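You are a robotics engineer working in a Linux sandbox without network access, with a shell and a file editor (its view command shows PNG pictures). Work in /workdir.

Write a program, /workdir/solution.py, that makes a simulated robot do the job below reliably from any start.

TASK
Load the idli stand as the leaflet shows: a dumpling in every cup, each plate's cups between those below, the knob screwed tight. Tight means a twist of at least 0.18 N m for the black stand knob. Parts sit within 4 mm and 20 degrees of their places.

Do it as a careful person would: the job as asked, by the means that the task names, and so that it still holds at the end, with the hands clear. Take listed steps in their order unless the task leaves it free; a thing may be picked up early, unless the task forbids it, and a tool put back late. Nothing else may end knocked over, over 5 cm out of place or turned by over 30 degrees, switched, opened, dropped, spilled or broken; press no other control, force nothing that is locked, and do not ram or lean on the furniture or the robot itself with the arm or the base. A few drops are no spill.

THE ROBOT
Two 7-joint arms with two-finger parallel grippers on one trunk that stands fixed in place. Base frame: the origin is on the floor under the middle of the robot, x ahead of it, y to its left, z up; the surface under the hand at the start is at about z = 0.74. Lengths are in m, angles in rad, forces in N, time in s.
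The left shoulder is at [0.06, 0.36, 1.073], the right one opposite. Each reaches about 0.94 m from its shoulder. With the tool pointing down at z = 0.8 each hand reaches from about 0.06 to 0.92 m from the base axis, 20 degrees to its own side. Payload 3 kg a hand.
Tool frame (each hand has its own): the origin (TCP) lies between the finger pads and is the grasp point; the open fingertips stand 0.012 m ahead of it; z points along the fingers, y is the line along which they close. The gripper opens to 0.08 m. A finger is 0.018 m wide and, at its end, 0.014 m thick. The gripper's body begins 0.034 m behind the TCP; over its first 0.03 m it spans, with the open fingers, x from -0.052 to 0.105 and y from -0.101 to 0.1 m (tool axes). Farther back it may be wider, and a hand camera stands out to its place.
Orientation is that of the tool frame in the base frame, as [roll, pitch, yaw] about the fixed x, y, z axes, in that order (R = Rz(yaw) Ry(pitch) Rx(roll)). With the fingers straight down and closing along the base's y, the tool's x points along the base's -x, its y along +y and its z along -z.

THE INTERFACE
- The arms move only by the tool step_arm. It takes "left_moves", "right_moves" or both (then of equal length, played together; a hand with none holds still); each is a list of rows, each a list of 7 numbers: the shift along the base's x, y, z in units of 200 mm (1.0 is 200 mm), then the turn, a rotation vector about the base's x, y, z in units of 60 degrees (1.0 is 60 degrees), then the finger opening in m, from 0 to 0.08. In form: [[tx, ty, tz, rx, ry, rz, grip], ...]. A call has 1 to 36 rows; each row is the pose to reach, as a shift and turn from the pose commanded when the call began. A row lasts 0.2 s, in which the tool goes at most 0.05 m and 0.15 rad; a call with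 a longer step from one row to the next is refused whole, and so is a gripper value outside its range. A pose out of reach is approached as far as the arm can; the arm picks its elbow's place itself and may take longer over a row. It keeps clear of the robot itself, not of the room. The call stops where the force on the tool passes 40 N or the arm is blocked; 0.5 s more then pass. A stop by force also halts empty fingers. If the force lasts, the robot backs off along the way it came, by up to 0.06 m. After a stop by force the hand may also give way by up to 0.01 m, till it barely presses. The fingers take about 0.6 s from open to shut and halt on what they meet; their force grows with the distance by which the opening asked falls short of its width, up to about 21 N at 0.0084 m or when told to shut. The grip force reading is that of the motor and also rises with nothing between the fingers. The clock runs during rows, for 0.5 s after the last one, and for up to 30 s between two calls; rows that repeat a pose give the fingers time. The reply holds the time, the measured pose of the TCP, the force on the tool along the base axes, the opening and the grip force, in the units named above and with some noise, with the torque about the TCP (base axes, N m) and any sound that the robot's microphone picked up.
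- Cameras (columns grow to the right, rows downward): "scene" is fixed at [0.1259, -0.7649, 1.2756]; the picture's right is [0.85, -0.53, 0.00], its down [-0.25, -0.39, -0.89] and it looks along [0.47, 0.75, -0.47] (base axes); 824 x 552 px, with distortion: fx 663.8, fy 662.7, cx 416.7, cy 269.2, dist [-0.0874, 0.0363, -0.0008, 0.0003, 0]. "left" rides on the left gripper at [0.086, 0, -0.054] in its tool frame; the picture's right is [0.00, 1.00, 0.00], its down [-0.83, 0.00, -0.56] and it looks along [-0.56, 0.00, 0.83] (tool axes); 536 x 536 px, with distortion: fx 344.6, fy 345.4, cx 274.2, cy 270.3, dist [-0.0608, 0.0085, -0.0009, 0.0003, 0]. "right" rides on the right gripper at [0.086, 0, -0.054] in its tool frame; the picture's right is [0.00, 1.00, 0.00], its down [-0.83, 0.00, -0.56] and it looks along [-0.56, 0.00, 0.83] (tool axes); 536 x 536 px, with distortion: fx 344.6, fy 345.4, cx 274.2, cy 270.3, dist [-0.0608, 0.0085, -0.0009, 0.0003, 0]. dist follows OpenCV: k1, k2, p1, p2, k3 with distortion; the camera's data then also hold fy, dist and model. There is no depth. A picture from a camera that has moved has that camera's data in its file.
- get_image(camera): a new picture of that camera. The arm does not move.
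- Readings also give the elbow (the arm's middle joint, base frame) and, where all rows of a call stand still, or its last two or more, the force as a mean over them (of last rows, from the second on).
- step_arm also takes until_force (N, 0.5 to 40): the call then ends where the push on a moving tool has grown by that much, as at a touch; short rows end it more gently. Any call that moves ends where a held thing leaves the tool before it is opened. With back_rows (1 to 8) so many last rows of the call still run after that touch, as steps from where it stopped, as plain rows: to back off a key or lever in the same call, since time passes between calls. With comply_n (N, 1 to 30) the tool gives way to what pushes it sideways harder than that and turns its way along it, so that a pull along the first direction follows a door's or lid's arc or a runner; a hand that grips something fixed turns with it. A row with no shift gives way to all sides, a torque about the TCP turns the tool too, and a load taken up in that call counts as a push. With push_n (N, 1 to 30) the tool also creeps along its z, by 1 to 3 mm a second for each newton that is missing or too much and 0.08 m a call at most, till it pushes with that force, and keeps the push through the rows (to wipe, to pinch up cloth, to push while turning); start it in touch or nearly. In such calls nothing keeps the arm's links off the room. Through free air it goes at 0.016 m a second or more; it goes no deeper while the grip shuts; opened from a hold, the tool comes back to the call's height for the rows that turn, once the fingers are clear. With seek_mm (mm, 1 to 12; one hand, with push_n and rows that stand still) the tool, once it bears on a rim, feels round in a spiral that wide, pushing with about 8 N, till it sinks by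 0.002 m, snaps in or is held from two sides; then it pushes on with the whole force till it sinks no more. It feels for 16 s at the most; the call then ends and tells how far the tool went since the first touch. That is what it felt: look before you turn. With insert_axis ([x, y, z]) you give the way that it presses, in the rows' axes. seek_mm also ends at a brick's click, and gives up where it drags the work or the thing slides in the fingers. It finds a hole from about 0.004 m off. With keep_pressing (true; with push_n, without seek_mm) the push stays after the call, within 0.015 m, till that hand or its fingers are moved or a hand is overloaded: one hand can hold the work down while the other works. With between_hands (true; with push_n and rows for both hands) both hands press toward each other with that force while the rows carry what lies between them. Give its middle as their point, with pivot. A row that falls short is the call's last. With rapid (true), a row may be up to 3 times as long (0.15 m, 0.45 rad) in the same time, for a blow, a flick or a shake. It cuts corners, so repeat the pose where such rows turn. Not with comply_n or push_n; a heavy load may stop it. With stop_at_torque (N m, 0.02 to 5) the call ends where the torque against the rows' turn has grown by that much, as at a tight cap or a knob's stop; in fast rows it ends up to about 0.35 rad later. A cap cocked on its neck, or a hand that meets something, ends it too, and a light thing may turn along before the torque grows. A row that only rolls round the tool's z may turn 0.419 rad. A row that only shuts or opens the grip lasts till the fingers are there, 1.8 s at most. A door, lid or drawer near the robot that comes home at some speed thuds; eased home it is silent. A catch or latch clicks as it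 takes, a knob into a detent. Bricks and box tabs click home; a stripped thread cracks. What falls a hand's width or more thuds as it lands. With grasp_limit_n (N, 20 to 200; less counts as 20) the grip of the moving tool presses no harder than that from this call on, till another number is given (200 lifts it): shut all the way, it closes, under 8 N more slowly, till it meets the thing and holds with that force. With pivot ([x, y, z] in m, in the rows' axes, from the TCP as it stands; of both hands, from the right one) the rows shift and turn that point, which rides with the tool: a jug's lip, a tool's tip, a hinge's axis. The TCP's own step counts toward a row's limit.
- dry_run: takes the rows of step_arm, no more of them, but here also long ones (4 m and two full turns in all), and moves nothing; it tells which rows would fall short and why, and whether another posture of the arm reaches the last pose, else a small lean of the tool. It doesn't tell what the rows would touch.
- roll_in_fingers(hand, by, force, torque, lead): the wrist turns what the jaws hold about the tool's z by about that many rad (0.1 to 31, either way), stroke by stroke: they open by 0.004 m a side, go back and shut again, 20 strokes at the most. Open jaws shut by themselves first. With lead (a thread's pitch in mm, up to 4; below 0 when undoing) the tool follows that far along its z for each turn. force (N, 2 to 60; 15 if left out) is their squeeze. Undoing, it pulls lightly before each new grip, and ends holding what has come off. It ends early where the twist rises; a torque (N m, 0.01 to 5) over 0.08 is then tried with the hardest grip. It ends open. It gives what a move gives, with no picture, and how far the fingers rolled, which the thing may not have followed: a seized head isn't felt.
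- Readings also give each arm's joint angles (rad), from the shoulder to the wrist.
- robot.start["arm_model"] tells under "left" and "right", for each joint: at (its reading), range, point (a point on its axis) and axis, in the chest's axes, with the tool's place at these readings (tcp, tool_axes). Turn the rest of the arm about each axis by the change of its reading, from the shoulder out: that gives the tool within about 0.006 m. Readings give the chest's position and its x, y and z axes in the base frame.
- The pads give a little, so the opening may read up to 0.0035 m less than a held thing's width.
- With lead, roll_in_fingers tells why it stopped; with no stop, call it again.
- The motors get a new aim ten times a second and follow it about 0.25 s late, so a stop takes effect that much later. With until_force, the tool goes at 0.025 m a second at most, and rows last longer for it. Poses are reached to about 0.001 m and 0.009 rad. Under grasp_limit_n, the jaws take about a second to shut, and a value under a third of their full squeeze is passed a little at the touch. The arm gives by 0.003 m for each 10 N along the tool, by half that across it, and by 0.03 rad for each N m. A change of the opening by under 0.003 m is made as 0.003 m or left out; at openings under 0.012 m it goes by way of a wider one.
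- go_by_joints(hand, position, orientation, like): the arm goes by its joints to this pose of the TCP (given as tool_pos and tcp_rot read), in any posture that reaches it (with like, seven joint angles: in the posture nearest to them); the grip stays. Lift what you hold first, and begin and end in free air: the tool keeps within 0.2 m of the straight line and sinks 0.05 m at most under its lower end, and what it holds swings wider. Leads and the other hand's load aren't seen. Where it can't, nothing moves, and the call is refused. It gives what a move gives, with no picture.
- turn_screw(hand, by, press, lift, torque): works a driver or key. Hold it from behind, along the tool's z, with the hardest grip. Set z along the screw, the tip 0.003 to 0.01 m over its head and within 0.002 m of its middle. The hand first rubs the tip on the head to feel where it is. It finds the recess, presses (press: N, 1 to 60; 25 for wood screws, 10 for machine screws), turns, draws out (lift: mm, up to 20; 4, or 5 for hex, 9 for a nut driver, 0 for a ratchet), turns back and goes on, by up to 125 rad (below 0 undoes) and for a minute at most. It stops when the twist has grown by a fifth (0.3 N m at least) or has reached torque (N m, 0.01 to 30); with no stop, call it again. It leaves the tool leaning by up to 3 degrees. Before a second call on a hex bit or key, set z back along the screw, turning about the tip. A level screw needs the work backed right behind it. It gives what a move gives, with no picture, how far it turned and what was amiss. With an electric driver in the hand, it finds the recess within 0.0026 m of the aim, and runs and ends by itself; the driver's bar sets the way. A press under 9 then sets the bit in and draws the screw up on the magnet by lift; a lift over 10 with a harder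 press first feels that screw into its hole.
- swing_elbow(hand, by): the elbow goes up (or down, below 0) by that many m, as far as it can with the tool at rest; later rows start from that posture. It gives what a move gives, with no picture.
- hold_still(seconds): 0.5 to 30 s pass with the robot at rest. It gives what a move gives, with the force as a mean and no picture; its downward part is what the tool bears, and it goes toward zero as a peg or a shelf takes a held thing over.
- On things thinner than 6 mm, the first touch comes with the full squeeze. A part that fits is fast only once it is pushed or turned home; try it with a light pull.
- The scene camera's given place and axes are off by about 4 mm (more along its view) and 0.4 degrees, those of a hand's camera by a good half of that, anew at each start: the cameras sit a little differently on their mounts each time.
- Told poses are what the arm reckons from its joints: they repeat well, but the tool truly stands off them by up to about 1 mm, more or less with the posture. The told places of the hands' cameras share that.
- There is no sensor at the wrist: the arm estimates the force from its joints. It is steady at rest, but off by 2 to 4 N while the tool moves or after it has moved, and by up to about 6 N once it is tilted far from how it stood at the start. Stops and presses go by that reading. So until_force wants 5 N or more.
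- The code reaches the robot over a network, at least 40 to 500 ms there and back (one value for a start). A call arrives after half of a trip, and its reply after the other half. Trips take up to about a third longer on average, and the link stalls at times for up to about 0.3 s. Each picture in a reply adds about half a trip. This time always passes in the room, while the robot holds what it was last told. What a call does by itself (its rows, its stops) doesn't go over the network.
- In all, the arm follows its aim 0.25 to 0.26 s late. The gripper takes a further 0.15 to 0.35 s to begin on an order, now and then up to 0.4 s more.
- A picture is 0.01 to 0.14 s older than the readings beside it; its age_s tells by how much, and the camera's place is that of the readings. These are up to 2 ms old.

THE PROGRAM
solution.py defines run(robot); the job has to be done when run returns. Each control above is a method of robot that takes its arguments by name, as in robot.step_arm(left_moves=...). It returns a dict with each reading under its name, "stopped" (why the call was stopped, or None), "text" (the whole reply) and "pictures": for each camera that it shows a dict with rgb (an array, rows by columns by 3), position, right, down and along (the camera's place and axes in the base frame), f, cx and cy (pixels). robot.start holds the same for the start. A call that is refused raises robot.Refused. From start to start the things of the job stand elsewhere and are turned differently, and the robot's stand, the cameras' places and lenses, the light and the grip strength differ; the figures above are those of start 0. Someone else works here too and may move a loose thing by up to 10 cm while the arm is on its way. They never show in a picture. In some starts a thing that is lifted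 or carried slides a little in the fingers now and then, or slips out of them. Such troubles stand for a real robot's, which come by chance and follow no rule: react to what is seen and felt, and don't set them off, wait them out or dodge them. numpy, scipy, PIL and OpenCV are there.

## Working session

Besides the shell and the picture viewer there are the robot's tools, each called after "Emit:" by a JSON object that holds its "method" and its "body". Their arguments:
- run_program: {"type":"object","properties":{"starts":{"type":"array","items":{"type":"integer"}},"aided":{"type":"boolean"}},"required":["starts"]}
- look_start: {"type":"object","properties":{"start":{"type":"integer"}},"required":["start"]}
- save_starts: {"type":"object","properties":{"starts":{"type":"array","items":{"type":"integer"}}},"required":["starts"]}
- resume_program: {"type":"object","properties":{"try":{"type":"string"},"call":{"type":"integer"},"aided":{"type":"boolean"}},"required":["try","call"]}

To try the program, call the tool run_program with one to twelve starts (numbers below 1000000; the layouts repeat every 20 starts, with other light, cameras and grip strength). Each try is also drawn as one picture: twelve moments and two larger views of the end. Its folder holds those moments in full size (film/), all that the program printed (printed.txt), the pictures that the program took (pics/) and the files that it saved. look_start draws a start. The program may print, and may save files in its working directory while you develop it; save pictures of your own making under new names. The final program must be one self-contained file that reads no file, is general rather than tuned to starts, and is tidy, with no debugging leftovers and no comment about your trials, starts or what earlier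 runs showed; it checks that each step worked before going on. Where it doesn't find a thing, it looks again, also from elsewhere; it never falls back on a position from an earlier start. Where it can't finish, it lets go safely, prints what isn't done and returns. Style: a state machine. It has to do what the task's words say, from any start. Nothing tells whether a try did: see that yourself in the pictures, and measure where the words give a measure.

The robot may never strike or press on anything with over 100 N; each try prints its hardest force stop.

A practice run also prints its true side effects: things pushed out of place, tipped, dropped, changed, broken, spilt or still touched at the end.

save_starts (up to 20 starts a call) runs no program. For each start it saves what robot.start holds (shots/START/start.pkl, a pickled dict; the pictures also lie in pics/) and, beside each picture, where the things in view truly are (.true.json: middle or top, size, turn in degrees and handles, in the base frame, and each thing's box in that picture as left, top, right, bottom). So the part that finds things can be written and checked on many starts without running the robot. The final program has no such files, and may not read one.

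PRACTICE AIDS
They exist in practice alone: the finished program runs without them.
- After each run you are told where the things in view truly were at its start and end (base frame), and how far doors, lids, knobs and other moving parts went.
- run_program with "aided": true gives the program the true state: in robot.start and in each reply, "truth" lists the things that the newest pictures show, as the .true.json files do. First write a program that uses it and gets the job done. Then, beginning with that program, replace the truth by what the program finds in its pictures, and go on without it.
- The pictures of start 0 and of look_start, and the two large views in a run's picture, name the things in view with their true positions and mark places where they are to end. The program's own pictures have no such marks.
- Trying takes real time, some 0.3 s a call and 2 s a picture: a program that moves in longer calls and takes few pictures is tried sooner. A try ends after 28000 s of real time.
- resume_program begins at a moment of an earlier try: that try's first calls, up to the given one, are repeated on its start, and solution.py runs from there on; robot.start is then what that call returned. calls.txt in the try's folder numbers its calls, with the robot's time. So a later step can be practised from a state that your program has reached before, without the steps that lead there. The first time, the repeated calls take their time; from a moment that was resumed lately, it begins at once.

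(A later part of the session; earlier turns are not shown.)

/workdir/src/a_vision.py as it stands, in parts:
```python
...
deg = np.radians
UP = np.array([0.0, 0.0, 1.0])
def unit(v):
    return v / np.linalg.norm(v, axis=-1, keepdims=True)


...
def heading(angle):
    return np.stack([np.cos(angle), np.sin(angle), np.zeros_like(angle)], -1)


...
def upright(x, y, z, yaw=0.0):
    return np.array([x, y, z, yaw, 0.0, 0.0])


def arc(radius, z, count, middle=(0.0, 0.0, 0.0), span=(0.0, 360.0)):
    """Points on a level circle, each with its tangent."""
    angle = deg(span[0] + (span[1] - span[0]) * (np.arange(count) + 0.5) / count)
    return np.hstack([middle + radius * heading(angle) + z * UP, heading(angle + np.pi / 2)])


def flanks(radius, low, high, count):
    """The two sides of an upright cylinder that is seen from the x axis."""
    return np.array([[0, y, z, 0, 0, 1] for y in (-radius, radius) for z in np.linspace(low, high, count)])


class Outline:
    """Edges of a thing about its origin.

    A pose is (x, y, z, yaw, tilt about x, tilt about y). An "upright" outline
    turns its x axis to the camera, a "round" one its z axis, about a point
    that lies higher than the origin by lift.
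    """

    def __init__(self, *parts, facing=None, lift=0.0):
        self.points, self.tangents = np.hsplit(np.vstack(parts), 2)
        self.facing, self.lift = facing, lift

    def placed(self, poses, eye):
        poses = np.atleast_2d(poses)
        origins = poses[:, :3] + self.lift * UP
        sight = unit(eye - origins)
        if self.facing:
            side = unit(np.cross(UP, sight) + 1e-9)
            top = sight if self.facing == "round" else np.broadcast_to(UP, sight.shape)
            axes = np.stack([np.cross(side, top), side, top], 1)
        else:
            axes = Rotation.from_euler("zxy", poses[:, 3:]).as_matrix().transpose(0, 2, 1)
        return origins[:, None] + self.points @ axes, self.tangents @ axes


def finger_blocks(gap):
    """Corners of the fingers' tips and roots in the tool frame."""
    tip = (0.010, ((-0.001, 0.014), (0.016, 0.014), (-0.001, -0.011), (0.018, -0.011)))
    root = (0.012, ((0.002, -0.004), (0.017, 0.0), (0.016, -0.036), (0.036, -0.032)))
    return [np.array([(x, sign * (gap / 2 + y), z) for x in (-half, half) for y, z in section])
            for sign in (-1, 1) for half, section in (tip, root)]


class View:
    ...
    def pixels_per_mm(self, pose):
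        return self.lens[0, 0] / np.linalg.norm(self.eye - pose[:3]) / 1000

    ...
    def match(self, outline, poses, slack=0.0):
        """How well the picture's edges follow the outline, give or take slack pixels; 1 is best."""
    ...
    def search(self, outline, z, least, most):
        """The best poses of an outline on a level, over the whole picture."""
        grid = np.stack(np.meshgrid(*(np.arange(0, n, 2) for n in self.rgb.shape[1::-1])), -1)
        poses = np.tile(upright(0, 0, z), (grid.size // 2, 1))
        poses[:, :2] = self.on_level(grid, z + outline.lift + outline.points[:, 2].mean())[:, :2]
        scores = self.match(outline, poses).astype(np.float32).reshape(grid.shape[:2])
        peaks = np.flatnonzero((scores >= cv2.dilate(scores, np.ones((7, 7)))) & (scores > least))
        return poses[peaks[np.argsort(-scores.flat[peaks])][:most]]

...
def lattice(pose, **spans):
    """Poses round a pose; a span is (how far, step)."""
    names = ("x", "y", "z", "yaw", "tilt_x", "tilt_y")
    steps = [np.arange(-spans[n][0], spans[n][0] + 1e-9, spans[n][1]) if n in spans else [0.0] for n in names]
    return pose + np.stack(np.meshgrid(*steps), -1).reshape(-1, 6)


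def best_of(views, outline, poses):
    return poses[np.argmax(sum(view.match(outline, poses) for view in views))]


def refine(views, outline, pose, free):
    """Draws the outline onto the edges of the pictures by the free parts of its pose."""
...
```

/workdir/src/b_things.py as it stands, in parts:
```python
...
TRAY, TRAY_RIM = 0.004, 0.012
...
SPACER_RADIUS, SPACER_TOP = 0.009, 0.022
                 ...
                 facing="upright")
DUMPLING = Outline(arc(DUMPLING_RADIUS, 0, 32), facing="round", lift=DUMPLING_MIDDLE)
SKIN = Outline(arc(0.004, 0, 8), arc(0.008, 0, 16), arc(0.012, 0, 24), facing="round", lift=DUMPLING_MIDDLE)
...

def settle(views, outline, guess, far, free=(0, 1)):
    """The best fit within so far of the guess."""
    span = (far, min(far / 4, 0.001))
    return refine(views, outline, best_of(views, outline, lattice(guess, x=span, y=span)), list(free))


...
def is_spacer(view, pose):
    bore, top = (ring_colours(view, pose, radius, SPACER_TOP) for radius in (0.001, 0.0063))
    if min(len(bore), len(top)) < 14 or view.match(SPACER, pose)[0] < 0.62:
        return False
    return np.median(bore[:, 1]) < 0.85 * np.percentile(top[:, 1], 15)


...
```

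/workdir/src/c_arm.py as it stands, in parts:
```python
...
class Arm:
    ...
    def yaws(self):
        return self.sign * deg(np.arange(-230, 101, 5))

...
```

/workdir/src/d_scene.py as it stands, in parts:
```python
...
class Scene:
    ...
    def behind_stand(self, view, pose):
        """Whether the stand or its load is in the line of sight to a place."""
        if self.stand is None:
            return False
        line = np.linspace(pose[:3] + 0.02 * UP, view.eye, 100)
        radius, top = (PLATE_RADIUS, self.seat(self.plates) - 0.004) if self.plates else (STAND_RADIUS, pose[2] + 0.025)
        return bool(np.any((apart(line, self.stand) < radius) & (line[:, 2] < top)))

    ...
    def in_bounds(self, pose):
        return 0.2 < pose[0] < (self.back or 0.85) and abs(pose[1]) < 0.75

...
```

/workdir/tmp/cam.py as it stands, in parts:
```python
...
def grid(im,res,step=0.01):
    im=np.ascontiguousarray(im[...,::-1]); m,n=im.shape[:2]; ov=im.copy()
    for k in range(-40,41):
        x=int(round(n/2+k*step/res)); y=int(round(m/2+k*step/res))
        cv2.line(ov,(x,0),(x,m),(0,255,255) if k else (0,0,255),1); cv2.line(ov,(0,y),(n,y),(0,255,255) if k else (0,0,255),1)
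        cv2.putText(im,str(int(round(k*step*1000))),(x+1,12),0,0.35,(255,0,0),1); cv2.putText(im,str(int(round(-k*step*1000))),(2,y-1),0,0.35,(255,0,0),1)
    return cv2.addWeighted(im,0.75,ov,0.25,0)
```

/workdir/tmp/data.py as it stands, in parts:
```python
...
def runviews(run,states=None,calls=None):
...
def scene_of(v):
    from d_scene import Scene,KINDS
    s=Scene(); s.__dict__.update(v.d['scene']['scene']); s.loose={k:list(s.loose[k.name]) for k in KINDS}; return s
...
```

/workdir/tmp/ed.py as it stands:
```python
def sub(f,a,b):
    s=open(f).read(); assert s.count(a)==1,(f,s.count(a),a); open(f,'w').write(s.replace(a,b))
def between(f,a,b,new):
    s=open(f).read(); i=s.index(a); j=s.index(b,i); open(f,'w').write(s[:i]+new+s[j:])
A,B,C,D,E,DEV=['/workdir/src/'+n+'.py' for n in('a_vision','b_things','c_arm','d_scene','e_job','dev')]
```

View /workdir/tmp/m.png

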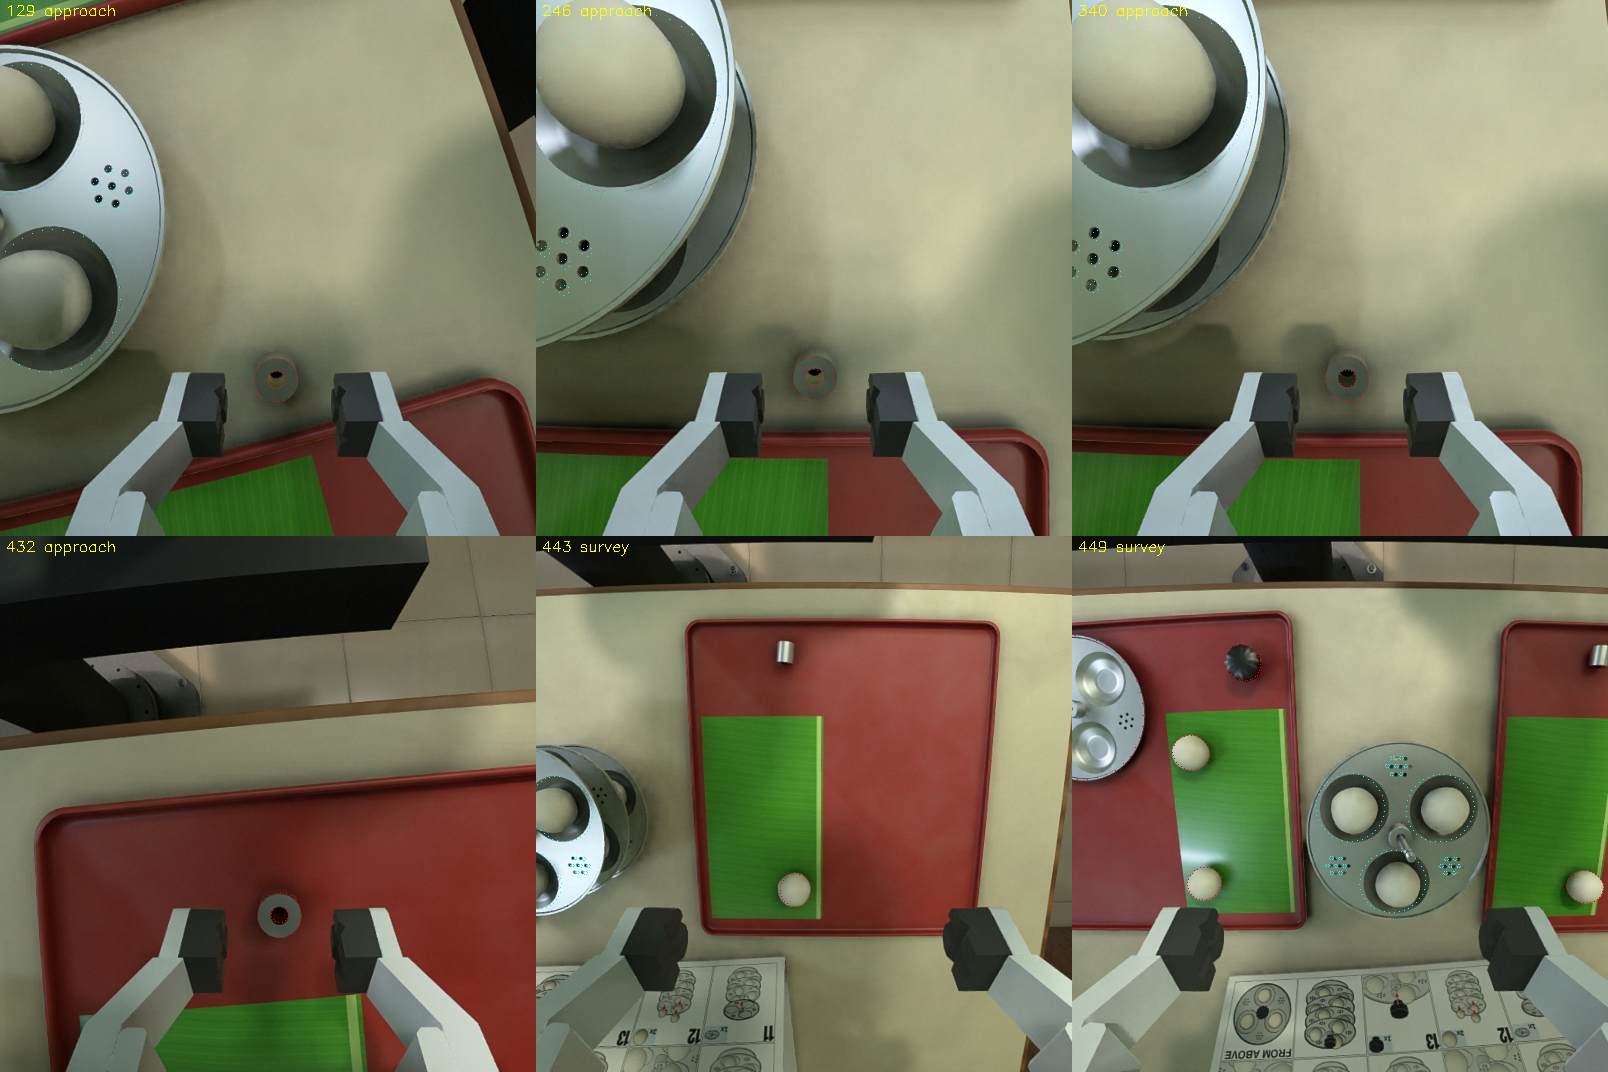

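```bash
cd /workdir && PYTHONPATH=tmp python - <<'E'
from ed import *
between(A,'    A pose is (x, y, z, yaw','def finger_blocks','''    A pose is (x, y, z, yaw, tilt about x, tilt about y). An "upright" outline
    turns its x axis to the camera, a "round" one its z axis, and a "lying" one
    rolls its z axis to it; they turn about a point that lies higher than the
    origin by lift. A search tries each of the yaws.
    """

    def __init__(self, *parts, facing=None, lift=0.0, yaws=(0.0,)):
        self.points, self.tangents = np.hsplit(np.vstack(parts), 2)
        self.facing, self.lift, self.yaws = facing, lift, yaws

    def placed(self, poses, eye):
        poses = np.atleast_2d(poses)
        origins = poses[:, :3] + self.lift * UP
        sight = unit(eye - origins)
        if self.facing == "lying":
            along = heading(poses[:, 3])
            side = unit(np.cross(sight, along))
            axes = np.stack([along, side, np.cross(along, side)], 1)
        elif self.facing:
            side = unit(np.cross(UP, sight) + 1e-9)
            top = sight if self.facing == "round" else np.broadcast_to(UP, sight.shape)
            axes = np.stack([np.cross(side, top), side, top], 1)
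        else:
            axes = Rotation.from_euler("zxy", poses[:, 3:]).as_matrix().transpose(0, 2, 1)
        return origins[:, None] + self.points @ axes, self.tangents @ axes


''')
sub(A,'''        scores = self.match(outline, poses).astype(np.float32).reshape(grid.shape[:2])
''','''        scores = np.array([self.match(outline, poses + upright(0, 0, 0, yaw)) for yaw in outline.yaws])
        poses[:, 3] = np.take(outline.yaws, scores.argmax(0))
        scores = scores.max(0).astype(np.float32).reshape(grid.shape[:2])
''')
sub(A,'''class Outline:''','''def laid_down(*parts):
    """The edges of an upright thing that is seen from the x axis, turned so that its top points along x."""
    return np.vstack(parts)[:, [2, 1, 0, 5, 4, 3]]


class Outline:''')
sub(B,'''DUMPLING = Outline(''','''LYING_SPACER = Outline(laid_down(flanks(SPACER_RADIUS, -0.009, 0.009, 8),
                                 *(arc(SPACER_RADIUS, end * SPACER_TOP, 8, span=(-55, 55)) for end in (-0.5, 0.5))),
                       facing="lying", lift=SPACER_RADIUS, yaws=deg(range(0, 180, 12)))
DUMPLING = Outline(''')
sub(B,'''def settle(views, outline, guess, far, free=(0, 1)):
    """The best fit within so far of the guess."""
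    span = (far, min(far / 4, 0.001))
    return refine(views, outline, best_of(views, outline, lattice(guess, x=span, y=span)), list(free))
''','''def settle(views, outline, guess, far):
    """The best fit within so far of the guess."""
    span, free = (far, min(far / 4, 0.001)), [0, 1, 3] if outline.facing == "lying" else [0, 1]
    return refine(views, outline, best_of(views, outline, lattice(guess, x=span, y=span)), free)
''')
sub(B,'''    return np.median(bore[:, 1]) < 0.85 * np.percentile(top[:, 1], 15)
''','''    return view.pixels_per_mm(pose) > 2 or np.median(bore[:, 1]) < 0.85 * np.percentile(top[:, 1], 15)
''')
E
cd tmp; cat > t43.py <<'E'
from t40 import *
import time,sys
from multiprocessing import Pool
def work(a):
    run,lo,hi=a; out=[]
    for v in runviews(run,states=['survey']):
        if not lo<v.d['call']<hi: continue
        s=scene_of(v); t=time.time()
        F=[settle([v],LYING_SPACER,g,0.002) for g in v.search(LYING_SPACER,v.table+TRAY,0.4,12)]
        F=[p for p in F if s.in_bounds(p) and not s.behind_stand(v,p)]
        F.sort(key=lambda p:-v.match(LYING_SPACER,p)[0])
        out.append(f"{run} {v.d['call']} {time.time()-t:.1f}s "+' | '.join(f"{p[0]:.3f} {p[1]:.3f} {np.degrees(p[3]):.0f} s={v.match(LYING_SPACER,p)[0]:.2f}" for p in F[:3]))
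    return out
if __name__=='__main__':
    for o in Pool(4).map(work,[('036_start4',440,480),('036_start6',340,365),('036_start11',370,392),('036_start10',77,100)]): print('\n'.join(o))
E
nproc; python t43.py
```

```text
2
036_start4 443 11.1s 0.312 0.392 -2 s=0.89
036_start4 445 13.7s 
036_start4 447 14.0s 
036_start4 449 13.2s 0.313 0.398 169 s=0.83 | 0.402 -0.167 47 s=0.61 | 0.605 0.408 83 s=0.56
036_start4 452 13.2s 0.352 -0.142 46 s=0.63 | 0.317 -0.148 96 s=0.59 | 0.346 -0.212 132 s=0.58
036_start4 454 10.0s 0.361 -0.224 48 s=0.62 | 0.414 -0.170 24 s=0.60 | 0.426 -0.145 81 s=0.52
036_start4 456 8.4s 0.356 -0.181 85 s=0.62
036_start4 458 4.5s 0.384 -0.198 134 s=0.57 | 0.212 -0.005 84 s=0.57 | 0.409 -0.165 63 s=0.54
036_start4 462 5.1s 0.352 -0.142 47 s=0.60 | 0.298 -0.149 98 s=0.58 | 0.351 -0.208 120 s=0.57
036_start4 464 5.3s 0.414 -0.170 24 s=0.61 | 0.362 -0.224 36 s=0.57 | 0.357 -0.265 3 s=0.52
036_start4 466 4.5s 0.357 -0.182 98 s=0.42
036_start4 468 5.3s 0.212 -0.005 84 s=0.59 | 0.409 -0.165 63 s=0.55 | 0.316 0.019 120 s=0.53
036_start4 471 4.7s 0.312 0.391 -2 s=0.88
036_start4 473 5.1s 0.395 0.416 -0 s=0.56
036_start4 475 4.9s 
036_start4 477 5.0s 0.313 0.398 169 s=0.83 | 0.402 -0.167 47 s=0.62 | 0.394 -0.172 37 s=0.60
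036_start6 345 9.1s 0.612 -0.358 72 s=0.63 | 0.497 -0.181 87 s=0.57 | 0.686 -0.339 67 s=0.56
036_start6 347 12.4s 0.504 -0.175 -1 s=0.59 | 0.682 -0.337 84 s=0.58 | 0.660 -0.428 1 s=0.57
036_start6 349 12.6s 0.680 -0.353 12 s=0.61 | 0.663 -0.424 48 s=0.60 | 0.608 -0.372 13 s=0.59
036_start6 351 11.4s 0.608 -0.371 72 s=0.79 | 0.660 -0.444 92 s=0.63 | 0.353 0.158 92 s=0.58
036_start6 355 7.6s 0.352 0.126 90 s=0.57 | 0.343 0.708 -0 s=0.51 | 0.218 0.141 -1 s=0.49
036_start6 357 12.5s 0.710 0.122 97 s=0.52 | 0.468 0.531 -0 s=0.49 | 0.672 0.129 96 s=0.48
036_start6 359 10.6s 
036_start6 361 10.5s 
036_start11 372 11.7s 0.637 0.289 14 s=0.49 | 0.561 0.286 0 s=0.46 | 0.207 0.277 37 s=0.43
036_start11 374 11.4s 0.449 0.214 88 s=0.58 | 0.658 0.322 1 s=0.52 | 0.622 0.296 120 s=0.49
036_start11 376 8.0s 
036_start11 378 11.8s 0.374 -0.103 2 s=0.59
036_start11 381 15.5s 0.259 -0.304 11 s=0.51 | 0.255 -0.366 -1 s=0.49 | 0.217 -0.388 95 s=0.48
036_start11 383 12.3s 0.354 -0.368 13 s=0.46 | 0.442 -0.185 -0 s=0.45 | 0.652 -0.184 0 s=0.45
036_start11 385 12.5s 
036_start11 387 6.6s 
036_start10 81 11.2s 0.212 0.451 93 s=0.60 | 0.688 0.254 12 s=0.58 | 0.557 0.166 -1 s=0.58
036_start10 83 7.1s 0.459 0.335 97 s=0.65 | 0.438 0.251 37 s=0.62 | 0.518 0.381 130 s=0.61
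036_start10 85 12.4s 0.535 0.388 45 s=0.65 | 0.457 0.342 25 s=0.64 | 0.661 -0.117 25 s=0.56
036_start10 87 7.3s 0.581 -0.119 36 s=0.69 | 0.454 0.213 49 s=0.54 | 0.471 0.424 28 s=0.50
036_start10 90 11.5s 0.602 -0.308 77 s=0.70 | 0.658 -0.361 67 s=0.66 | 0.507 -0.307 95 s=0.61
036_start10 92 8.8s 0.431 -0.206 120 s=0.72 | 0.427 -0.294 137 s=0.68 | 0.500 -0.313 132 s=0.64
036_start10 94 8.4s 0.495 0.158 -1 s=0.62 | 0.671 -0.303 24 s=0.61 | 0.653 -0.376 24 s=0.59
036_start10 96 8.0s 0.509 -0.322 24 s=0.61 | 0.434 -0.207 61 s=0.57 | 0.450 -0.379 48 s=0.54
```

```bash
cd /workdir; ls; ls src tmp | head -120; wc -l src/*; cat src/head.txt; cat src/a_vision.py
```

```text
build.py
pics
runs
shots
solution.py
src
start0
tmp
src:
a_vision.py
b_things.py
c_arm.py
d_scene.py
dev.py
e_job.py
head.txt

tmp:
R.pkl
arm0.py
base.py
cam.py
data.py
ed.py
m.png
m2.png
mkresume.py
mont.py
mounts.pkl
resume.py
show.py
sum.py
t1.py
t10.py
t11.py
t12.py
t13.py
t14.py
t15.py
t16.py
t17.py
t18.py
t19.py
t2.py
t20.py
t21.py
t22.py
t3.py
t30.py
t31.py
t32.py
t33.py
t34.py
t4.py
t40.py
t41.py
t42.py
t43.py
t5.py
t6.py
t7.py
t8.py
t9.py
tile.py
tile0.png
tile1.png
tile2.png
tile3.png
x1.py
x2.py
z1.py
z2.py
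  221 src/a_vision.py
  173 src/b_things.py
  232 src/c_arm.py
  142 src/d_scene.py
   68 src/dev.py
  529 src/e_job.py
    1 src/head.txt
 1366 total
"""Loads the idli stand: four plates with three dumplings each, spacers between them, the knob on top."""
import cv2
import numpy as np
from scipy.optimize import least_squares
from scipy.spatial.transform import Rotation

deg = np.radians
UP = np.array([0.0, 0.0, 1.0])


def unit(v):
    return v / np.linalg.norm(v, axis=-1, keepdims=True)


def wrap(angle, period=2 * np.pi):
    return (angle + period / 2) % period - period / 2


def heading(angle):
    return np.stack([np.cos(angle), np.sin(angle), np.zeros_like(angle)], -1)


def apart(a, b):
    """Horizontal distance."""
    return np.linalg.norm(np.asarray(a)[..., :2] - np.asarray(b)[..., :2], axis=-1)


def upright(x, y, z, yaw=0.0):
    return np.array([x, y, z, yaw, 0.0, 0.0])


def arc(radius, z, count, middle=(0.0, 0.0, 0.0), span=(0.0, 360.0)):
    """Points on a level circle, each with its tangent."""
    angle = deg(span[0] + (span[1] - span[0]) * (np.arange(count) + 0.5) / count)
    return np.hstack([middle + radius * heading(angle) + z * UP, heading(angle + np.pi / 2)])


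def flanks(radius, low, high, count):
    """The two sides of an upright cylinder that is seen from the x axis."""
    return np.array([[0, y, z, 0, 0, 1] for y in (-radius, radius) for z in np.linspace(low, high, count)])


def laid_down(*parts):
    """The edges of an upright thing that is seen from the x axis, turned so that its top points along x."""
    return np.vstack(parts)[:, [2, 1, 0, 5, 4, 3]]


class Outline:
    """Edges of a thing about its origin.

    A pose is (x, y, z, yaw, tilt about x, tilt about y). An "upright" outline
    turns its x axis to the camera, a "round" one its z axis, and a "lying" one
    rolls its z axis to it; they turn about a point that lies higher than the
    origin by lift. A search tries each of the yaws.
    """

    def __init__(self, *parts, facing=None, lift=0.0, yaws=(0.0,)):
        self.points, self.tangents = np.hsplit(np.vstack(parts), 2)
        self.facing, self.lift, self.yaws = facing, lift, yaws

    def placed(self, poses, eye):
        poses = np.atleast_2d(poses)
        origins = poses[:, :3] + self.lift * UP
        sight = unit(eye - origins)
        if self.facing == "lying":
            along = heading(poses[:, 3])
            side = unit(np.cross(sight, along))
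            axes = np.stack([along, side, np.cross(along, side)], 1)
        elif self.facing:
            side = unit(np.cross(UP, sight) + 1e-9)
            top = sight if self.facing == "round" else np.broadcast_to(UP, sight.shape)
            axes = np.stack([np.cross(side, top), side, top], 1)
        else:
            axes = Rotation.from_euler("zxy", poses[:, 3:]).as_matrix().transpose(0, 2, 1)
        return origins[:, None] + self.points @ axes, self.tangents @ axes


def finger_blocks(gap):
    """Corners of the fingers' tips and roots in the tool frame."""
    tip = (0.010, ((-0.001, 0.014), (0.016, 0.014), (-0.001, -0.011), (0.018, -0.011)))
    root = (0.012, ((0.002, -0.004), (0.017, 0.0), (0.016, -0.036), (0.036, -0.032)))
    return [np.array([(x, sign * (gap / 2 + y), z) for x in (-half, half) for y, z in section])
            for sign in (-1, 1) for half, section in (tip, root)]


class View:
    """A hand camera's picture with the camera's place."""

    def __init__(self, picture, tool, tool_axes, gap, mount):
        self.picture = picture
        self.rgb = cv2.GaussianBlur(picture["rgb"].astype(np.float32), (0, 0), 0.7)
        self.lens = np.array([[picture["f"], 0, picture["cx"]], [0, picture["fy"], picture["cy"]], [0, 0, 1]])
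        self.dist = np.array(picture["dist"], float)
        self.brightness = np.median(self.rgb[::4, ::4])
        self.remount(mount)
        light = cv2.GaussianBlur(self.rgb, (0, 0), 8).mean(2, keepdims=True) + 25
        dx, dy = (cv2.Scharr(self.rgb, cv2.CV_32F, *order) / 32 / light for order in ((1, 0), (0, 1)))
        self.edges = np.dstack([(dx * dx).mean(2), (dx * dy).mean(2), (dy * dy).mean(2), np.ones_like(light)])
        self.grain = 3 * np.median(self.edges[..., 0] + self.edges[..., 2]) + 1e-5
        for block in finger_blocks(gap):
            self.hide(tool + block @ tool_axes.T)

    def remount(self, mount):
        """Corrects the camera's told place by a shift and a turn in its own axes."""
        told = Rotation.from_matrix([self.picture[key] for key in ("right", "down", "along")]).as_matrix()
        self.eye = np.array(self.picture["position"]) + mount[:3] @ told
        self.axes = Rotation.from_rotvec(mount[3:]).as_matrix() @ told

    def hide(self, points):
        """Leaves out what lies behind the hull of these points."""
        cv2.fillConvexPoly(self.edges, cv2.convexHull(self.project(points).astype(np.int32)), (0, 0, 0, 0))

    def project(self, points):
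        x, y, z = np.moveaxis((points - self.eye) @ self.axes.T, -1, 0)
        z = np.maximum(z, 1e-3)
        x, y = np.clip(x / z, -2, 2), np.clip(y / z, -2, 2)
        k1, k2, p1, p2, k3 = self.dist
        r2 = x * x + y * y
        scale = 1 + r2 * (k1 + r2 * (k2 + r2 * k3))
        u = x * scale + 2 * p1 * x * y + p2 * (r2 + 2 * x * x)
        v = y * scale + 2 * p2 * x * y + p1 * (r2 + 2 * y * y)
        return np.stack([u * self.lens[0, 0] + self.lens[0, 2], v * self.lens[1, 1] + self.lens[1, 2]], -1)

    def pixels_per_mm(self, pose):
        return self.lens[0, 0] / np.linalg.norm(self.eye - pose[:3]) / 1000

    def on_level(self, pixels, z):
        flat = cv2.undistortPoints(pixels.reshape(-1, 1, 2).astype(float), self.lens, self.dist)[:, 0]
        rays = np.c_[flat, np.ones(len(flat))] @ self.axes
        return self.eye + rays * ((z - self.eye[2]) / np.minimum(rays[:, 2:], -0.05))

    @staticmethod
    def sample(image, pixels):
        pixels = pixels.astype(np.float32)
        rows = pixels.reshape(len(pixels), -1, 2)
        parts = [cv2.remap(image, rows[k:k + 30000], None, cv2.INTER_LINEAR) for k in range(0, len(rows), 30000)]
        return np.concatenate(parts).reshape(pixels.shape[:-1] + image.shape[2:])

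    def shows(self, points):
        return self.sample(self.edges, self.project(points))[..., 3] > 0.99

    def colours(self, points):
        """The colours at those of the points that are in plain sight."""
        return self.sample(self.rgb, self.project(points))[self.shows(points)]

    def trace(self, outline, poses):
        """Where the outline falls in the picture, and its normals there."""
        points, tangents = outline.placed(poses, self.eye)
        pixels = self.project(points)
        along = unit(self.project(points + 1e-4 * tangents) - pixels + 1e-9)
        return pixels, along[..., ::-1] * (-1, 1)

    def edge_across(self, pixels, normals):
        """The squared contrast across the normals, that in all ways, and visibility."""
        xx, xy, yy, seen = np.moveaxis(self.sample(self.edges, pixels), -1, 0)
        nx, ny = np.moveaxis(normals, -1, 0)
        return xx * nx * nx + 2 * xy * nx * ny + yy * ny * ny, xx + yy, seen

    def match(self, outline, poses, slack=0.0):
        """How well the picture's edges follow the outline, give or take slack pixels; 1 is best."""
        poses, scores = np.atleast_2d(poses), []
        for chunk in np.array_split(poses, 1 + len(poses) * len(outline.points) // 200000):
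            pixels, normals = self.trace(outline, chunk)
            agreement = -1.0
            for shift in {-slack, 0.0, slack}:
                across, total, seen = self.edge_across(pixels + shift * normals, normals)
                agreement = np.maximum(agreement, (2 * across - total) / (total + self.grain))
            scores.append(np.sum(agreement * seen, 1) / np.maximum(seen.sum(1), 0.6 * seen.shape[1]))
        return np.concatenate(scores)

    def search(self, outline, z, least, most):
        """The best poses of an outline on a level, over the whole picture."""
        grid = np.stack(np.meshgrid(*(np.arange(0, n, 2) for n in self.rgb.shape[1::-1])), -1)
        poses = np.tile(upright(0, 0, z), (grid.size // 2, 1))
        poses[:, :2] = self.on_level(grid, z + outline.lift + outline.points[:, 2].mean())[:, :2]
        scores = np.array([self.match(outline, poses + upright(0, 0, 0, yaw)) for yaw in outline.yaws])
        poses[:, 3] = np.take(outline.yaws, scores.argmax(0))
        scores = scores.max(0).astype(np.float32).reshape(grid.shape[:2])
        peaks = np.flatnonzero((scores >= cv2.dilate(scores, np.ones((7, 7)))) & (scores > least))
        return poses[peaks[np.argsort(-scores.flat[peaks])][:most]]

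    def snap(self, outline, pose, reach):
        """The edge nearest to each point of the outline: pixel, normal and weight."""
        pixels, normals = (a[0] for a in self.trace(outline, pose))
        steps = np.linspace(-reach, reach, 25)
        across, total, seen = self.edge_across(pixels[:, None] + steps[:, None] * normals[:, None], normals[:, None])
        height = np.sqrt(np.maximum(across, 0)) * (1 - 0.3 * (steps / reach) ** 2)
        best, rows = height.argmax(1), np.arange(len(pixels))
        near = np.maximum(height - 0.7 * height.max(1, keepdims=True), 0) * (abs(steps - steps[best, None]) < 1.3)
        offset = (near * steps).sum(1) / (near.sum(1) + 1e-9)
        weight = np.maximum(2 * across - total, 0)[rows, best] / (total[rows, best] + 2 * self.grain)
        weight *= (best > 0) & (best < len(steps) - 1) & (seen.min(1) > 0.99)
        return pixels + offset[:, None] * normals, normals, weight

    def misfit(self, outline, pose, snapped):
        pixels, normals, weight = snapped
        return ((self.project(outline.placed(pose, self.eye)[0][0]) - pixels) * normals).sum(1) * weight


def lattice(pose, **spans):
    """Poses round a pose; a span is (how far, step)."""
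    names = ("x", "y", "z", "yaw", "tilt_x", "tilt_y")
    steps = [np.arange(-spans[n][0], spans[n][0] + 1e-9, spans[n][1]) if n in spans else [0.0] for n in names]
    return pose + np.stack(np.meshgrid(*steps), -1).reshape(-1, 6)


def best_of(views, outline, poses):
    return poses[np.argmax(sum(view.match(outline, poses) for view in views))]


def refine(views, outline, pose, free):
    """Draws the outline onto the edges of the pictures by the free parts of its pose."""
    pose = np.array(pose, float)
    for reach in (3.0, 2.0, 1.5):
        snapped, start = [view.snap(outline, pose, reach) for view in views], pose.copy()

        def misfit(change):
            pose[free] = start[free] + change * 1e-3
            return np.concatenate([v.misfit(outline, pose, s) for v, s in zip(views, snapped)] + [0.02 * change])

        misfit(least_squares(misfit, np.zeros(len(free)), loss="soft_l1", f_scale=0.3).x)
    return pose
```

```bash
cd /workdir; cat src/b_things.py
```

```text
from a_vision import *

# Sizes of the things; heights count from a thing's foot.
TRAY, TRAY_RIM = 0.004, 0.012
PLATE_RADIUS, PLATE_FACE, HUB_FOOT, HUB_TOP = 0.0795, 0.012, 0.004, 0.024
CUP_CIRCLE, CUP_TURN, CUP_FLOOR = 0.044, deg(120), 0.001
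SPACER_RADIUS, SPACER_TOP = 0.009, 0.022
DUMPLING_RADIUS, DUMPLING_MIDDLE = 0.0187, 0.017
KNOB_RADIUS = 0.0165
STAND_RADIUS, FIRST_SEAT, TIER, ROD_TOP = 0.060, 0.018, 0.040, 0.172

STEAM_HOLES = [arc(0.0015, PLATE_FACE, 6, 0.0577 * heading(a) + r * heading(b))
               for a in deg([60, 180, 300])
               for r, b in [(0.0, 0.0)] + [(0.0076, b) for b in deg(range(30, 390, 60))]]
CUP_RIMS = [arc(0.029, PLATE_FACE, 40, CUP_CIRCLE * heading(a)) for a in deg([0, 120, 240])]
HOLES = Outline(*STEAM_HOLES)
RIM = Outline(arc(PLATE_RADIUS - 0.001, PLATE_FACE, 40))
PLATE = Outline(*STEAM_HOLES, *CUP_RIMS)
SPACER = Outline(arc(SPACER_RADIUS, SPACER_TOP, 24), arc(0.0035, SPACER_TOP, 16))
COLLAR = Outline(arc(SPACER_RADIUS, SPACER_TOP, 14, span=(-75, 75)), flanks(SPACER_RADIUS, 0.004, 0.02, 5),
                 facing="upright")
LYING_SPACER = Outline(laid_down(flanks(SPACER_RADIUS, -0.009, 0.009, 8),
                                 *(arc(SPACER_RADIUS, end * SPACER_TOP, 8, span=(-55, 55)) for end in (-0.5, 0.5))),
                       facing="lying", lift=SPACER_RADIUS, yaws=deg(range(0, 180, 12)))
DUMPLING = Outline(arc(DUMPLING_RADIUS, 0, 32), facing="round", lift=DUMPLING_MIDDLE)
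SKIN = Outline(arc(0.004, 0, 8), arc(0.008, 0, 16), arc(0.012, 0, 24), facing="round", lift=DUMPLING_MIDDLE)
KNOB = Outline(arc(KNOB_RADIUS, 0.0265, 18, span=(90, 270)), arc(KNOB_RADIUS, 0.013, 18, span=(-90, 90)),
               facing="upright")
FOOT = Outline(arc(STAND_RADIUS, 0.002, 40))
BASE = Outline(arc(STAND_RADIUS, 0.002, 60), arc(0.009, 0.022, 16), flanks(0.003, 0.03, 0.16, 12), facing="upright")
SHAFT_EDGES = flanks(0.003, ROD_TOP - 0.05, ROD_TOP - 0.002, 14)
TIP_EDGES = (arc(0.0021, ROD_TOP, 12), arc(0.003, ROD_TOP - 0.001, 8, span=(90, 270)),
             arc(0.003, ROD_TOP - 0.014, 8, span=(-70, 70)))
SHAFT = Outline(SHAFT_EDGES, facing="upright")
TIP = Outline(*TIP_EDGES, facing="upright")
ROD = Outline(SHAFT_EDGES, *TIP_EDGES, facing="upright")


def distinct(poses, gap):
    kept = []
    for pose in poses:
        if all(apart(pose, other) > gap for other in kept):
            kept.append(pose)
    return kept


def settle(views, outline, guess, far):
    """The best fit within so far of the guess."""
    span, free = (far, min(far / 4, 0.001)), [0, 1, 3] if outline.facing == "lying" else [0, 1]
    return refine(views, outline, best_of(views, outline, lattice(guess, x=span, y=span)), free)


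def ring_colours(view, pose, radius, z):
    return view.colours(pose[:3] + arc(radius, z, 16)[:, :3])


def is_red(colours):
    return colours[..., 0] > 1.45 * colours[..., 1:].max(-1)


def is_green(colours):
    return colours[..., 1] > 1.25 * colours[..., ::2].max(-1)


def fit_plate(view, guess):
    """The plate whose rim is about at the guess."""
    pose = best_of([view], RIM, lattice(guess, x=(0.003, 0.001), y=(0.003, 0.001), z=(0.008, 0.002)))
    turns = [lattice(start, x=(0.001, 0.001), y=(0.001, 0.001), yaw=(deg(60), deg(1.5))) for start in (guess, pose)]
    pose = best_of([view], PLATE, np.vstack(turns))
    sight = (view.eye - pose[:3]) / (view.eye[2] - pose[2])
    depths = pose + np.arange(-0.009, 0.01, 0.0015)[:, None] * upright(*sight)
    near = [lattice(start, x=(0.002, 0.001), y=(0.002, 0.001), yaw=(deg(1.5), deg(1.5))) for start in depths]
    return refine([view], PLATE, best_of([view], PLATE, np.vstack(near)), [0, 1, 2, 3])


def is_plate(view, pose):
    return view.match(HOLES, pose)[0] > 0.3 and view.match(PLATE, pose)[0] > 0.45


def find_plates(view, level):
    fits = [fit_plate(view, guess) for guess in view.search(RIM, level, 0.5, 4)]
    return distinct([pose for pose in fits if is_plate(view, pose)], 0.05)


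def dumpling_likeness(view, pose):
    """High for a pale ball with a clear outline and a smooth skin."""
    pixels, normals = view.trace(SKIN, pose)
    _, contrast, seen = view.edge_across(pixels, normals)
    seen = seen > 0.99
    if seen.mean() < 0.75:
        return 0.0
    colour = np.median(view.sample(view.rgb, pixels)[seen], 0)
    if colour.min() < 0.5 * colour.max() or colour.mean() < 0.55 * view.brightness:
        return 0.0
    scale = view.pixels_per_mm(pose)
    return view.match(DUMPLING, pose, slack=scale)[0] - 4 * scale * np.sqrt(np.percentile(contrast[seen], 80))


def is_dumpling(view, pose):
    return dumpling_likeness(view, pose) > 0.55


def is_glint(view, pose):
    """A lamp's reflection on the floor looks like a ball, but is far brighter than all round it."""
    middle, around = ring_colours(view, pose, 0.005, DUMPLING_MIDDLE), ring_colours(view, pose, 0.05, DUMPLING_MIDDLE)
    return min(len(middle), len(around)) > 0 and np.median(around.max(1)) < 0.63 * np.median(middle.max(1))


def is_spacer(view, pose):
    bore, top = (ring_colours(view, pose, radius, SPACER_TOP) for radius in (0.001, 0.0063))
    if min(len(bore), len(top)) < 14 or view.match(SPACER, pose)[0] < 0.62:
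        return False
    return view.pixels_per_mm(pose) > 2 or np.median(bore[:, 1]) < 0.85 * np.percentile(top[:, 1], 15)


def is_knob(view, pose):
    head, around = ring_colours(view, pose, 0.011, 0.024), ring_colours(view, pose, 0.028, 0.01)
    if min(len(head), len(around)) < 10 or view.match(KNOB, pose, slack=0.6 * view.pixels_per_mm(pose))[0] < 0.66:
        return False
    grey = np.mean(is_red(head + 10) | is_green(head + 10)) < 0.2
    return grey and np.percentile(head.max(1), 20) < 0.65 * np.median(around.max(1)) and not is_dumpling(view, pose)


class Kind:
    """How one kind of part looks, what room it takes up and how it is gripped."""

    def __init__(self, name, outline, is_there, balls, grip_height, leans, opening, width):
        self.name, self.outline, self.is_there, self.balls = name, outline, is_there, np.array(balls)
        self.grip_height, self.leans, self.opening, self.width = grip_height, deg(leans), opening, width

    def find(self, view, level):
        if self is PLATES:
            return find_plates(view, level)
        fits = [settle([view], self.outline, guess, 0.002) for guess in view.search(self.outline, level, 0.42, 24)]
        return distinct([pose for pose in fits if self.is_there(view, pose)], 0.015)


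def disc(radius, z, ball):
    """Balls (x, y, z, radius) that fill a level disc."""
    rings = [arc(r, z, int(2 * np.pi * r / ball) + 1)[:, :3] for r in np.arange(radius - ball, 0, -2 * ball)]
    return np.insert(np.vstack(rings), 3, ball, axis=1)


PLATES = Kind("plate", PLATE, is_plate, [*disc(PLATE_RADIUS, 0.006, 0.006), (0, 0, 0.016, 0.011)],
              grip_height=0.029, leans=(38, 10), opening=0.04, width=0.019)
SPACERS = Kind("spacer", SPACER, is_spacer, [(0, 0, 0.007, 0.010), (0, 0, 0.014, 0.011)],
               grip_height=0.024, leans=(38, 10), opening=0.032, width=0.018)
DUMPLINGS = Kind("dumpling", DUMPLING, is_dumpling, [(0, 0, DUMPLING_MIDDLE, 0.019)],
                 grip_height=0.021, leans=(12, 0, 24), opening=0.04, width=0.038)
KNOBS = Kind("knob", KNOB, is_knob, [(0, 0, 0.017, 0.018)],
             grip_height=0.027, leans=(0,), opening=0.048, width=0.034)


def calibrate(views, poses):
    """The camera's offset on its mount, from several views of one plate at rest.

    Gives the offset, the plate's pose and the worst view's misfit in pixels.
    """
    snapped = [view.snap(HOLES, refine([view], HOLES, pose, [0, 1, 2, 3]), 2.0) for view, pose in zip(views, poses)]
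    first = upright(*np.mean(poses, 0)[:3], poses[0][3])
    turns = [np.round((pose[3] - first[3]) / CUP_TURN) * CUP_TURN for pose in poses]

    def misfits(change):
        for view, edges, turn in zip(views, snapped, turns):
            view.remount(change[:6] * 1e-3)
            yield view.misfit(HOLES, first + upright(*change[6:9] * 1e-3, change[9] * 1e-3 + turn), edges)

    def cost(change):
        return np.concatenate([*misfits(change), change[:6] / (2.5, 2.5, 5, 5, 5, 5)])

    change = least_squares(cost, np.zeros(10), loss="soft_l1", f_scale=0.5).x
    worst = max(np.sqrt(np.mean(errors ** 2)) for errors in misfits(change))
    return change[:6] * 1e-3, first + upright(*change[6:] * 1e-3), worst
```

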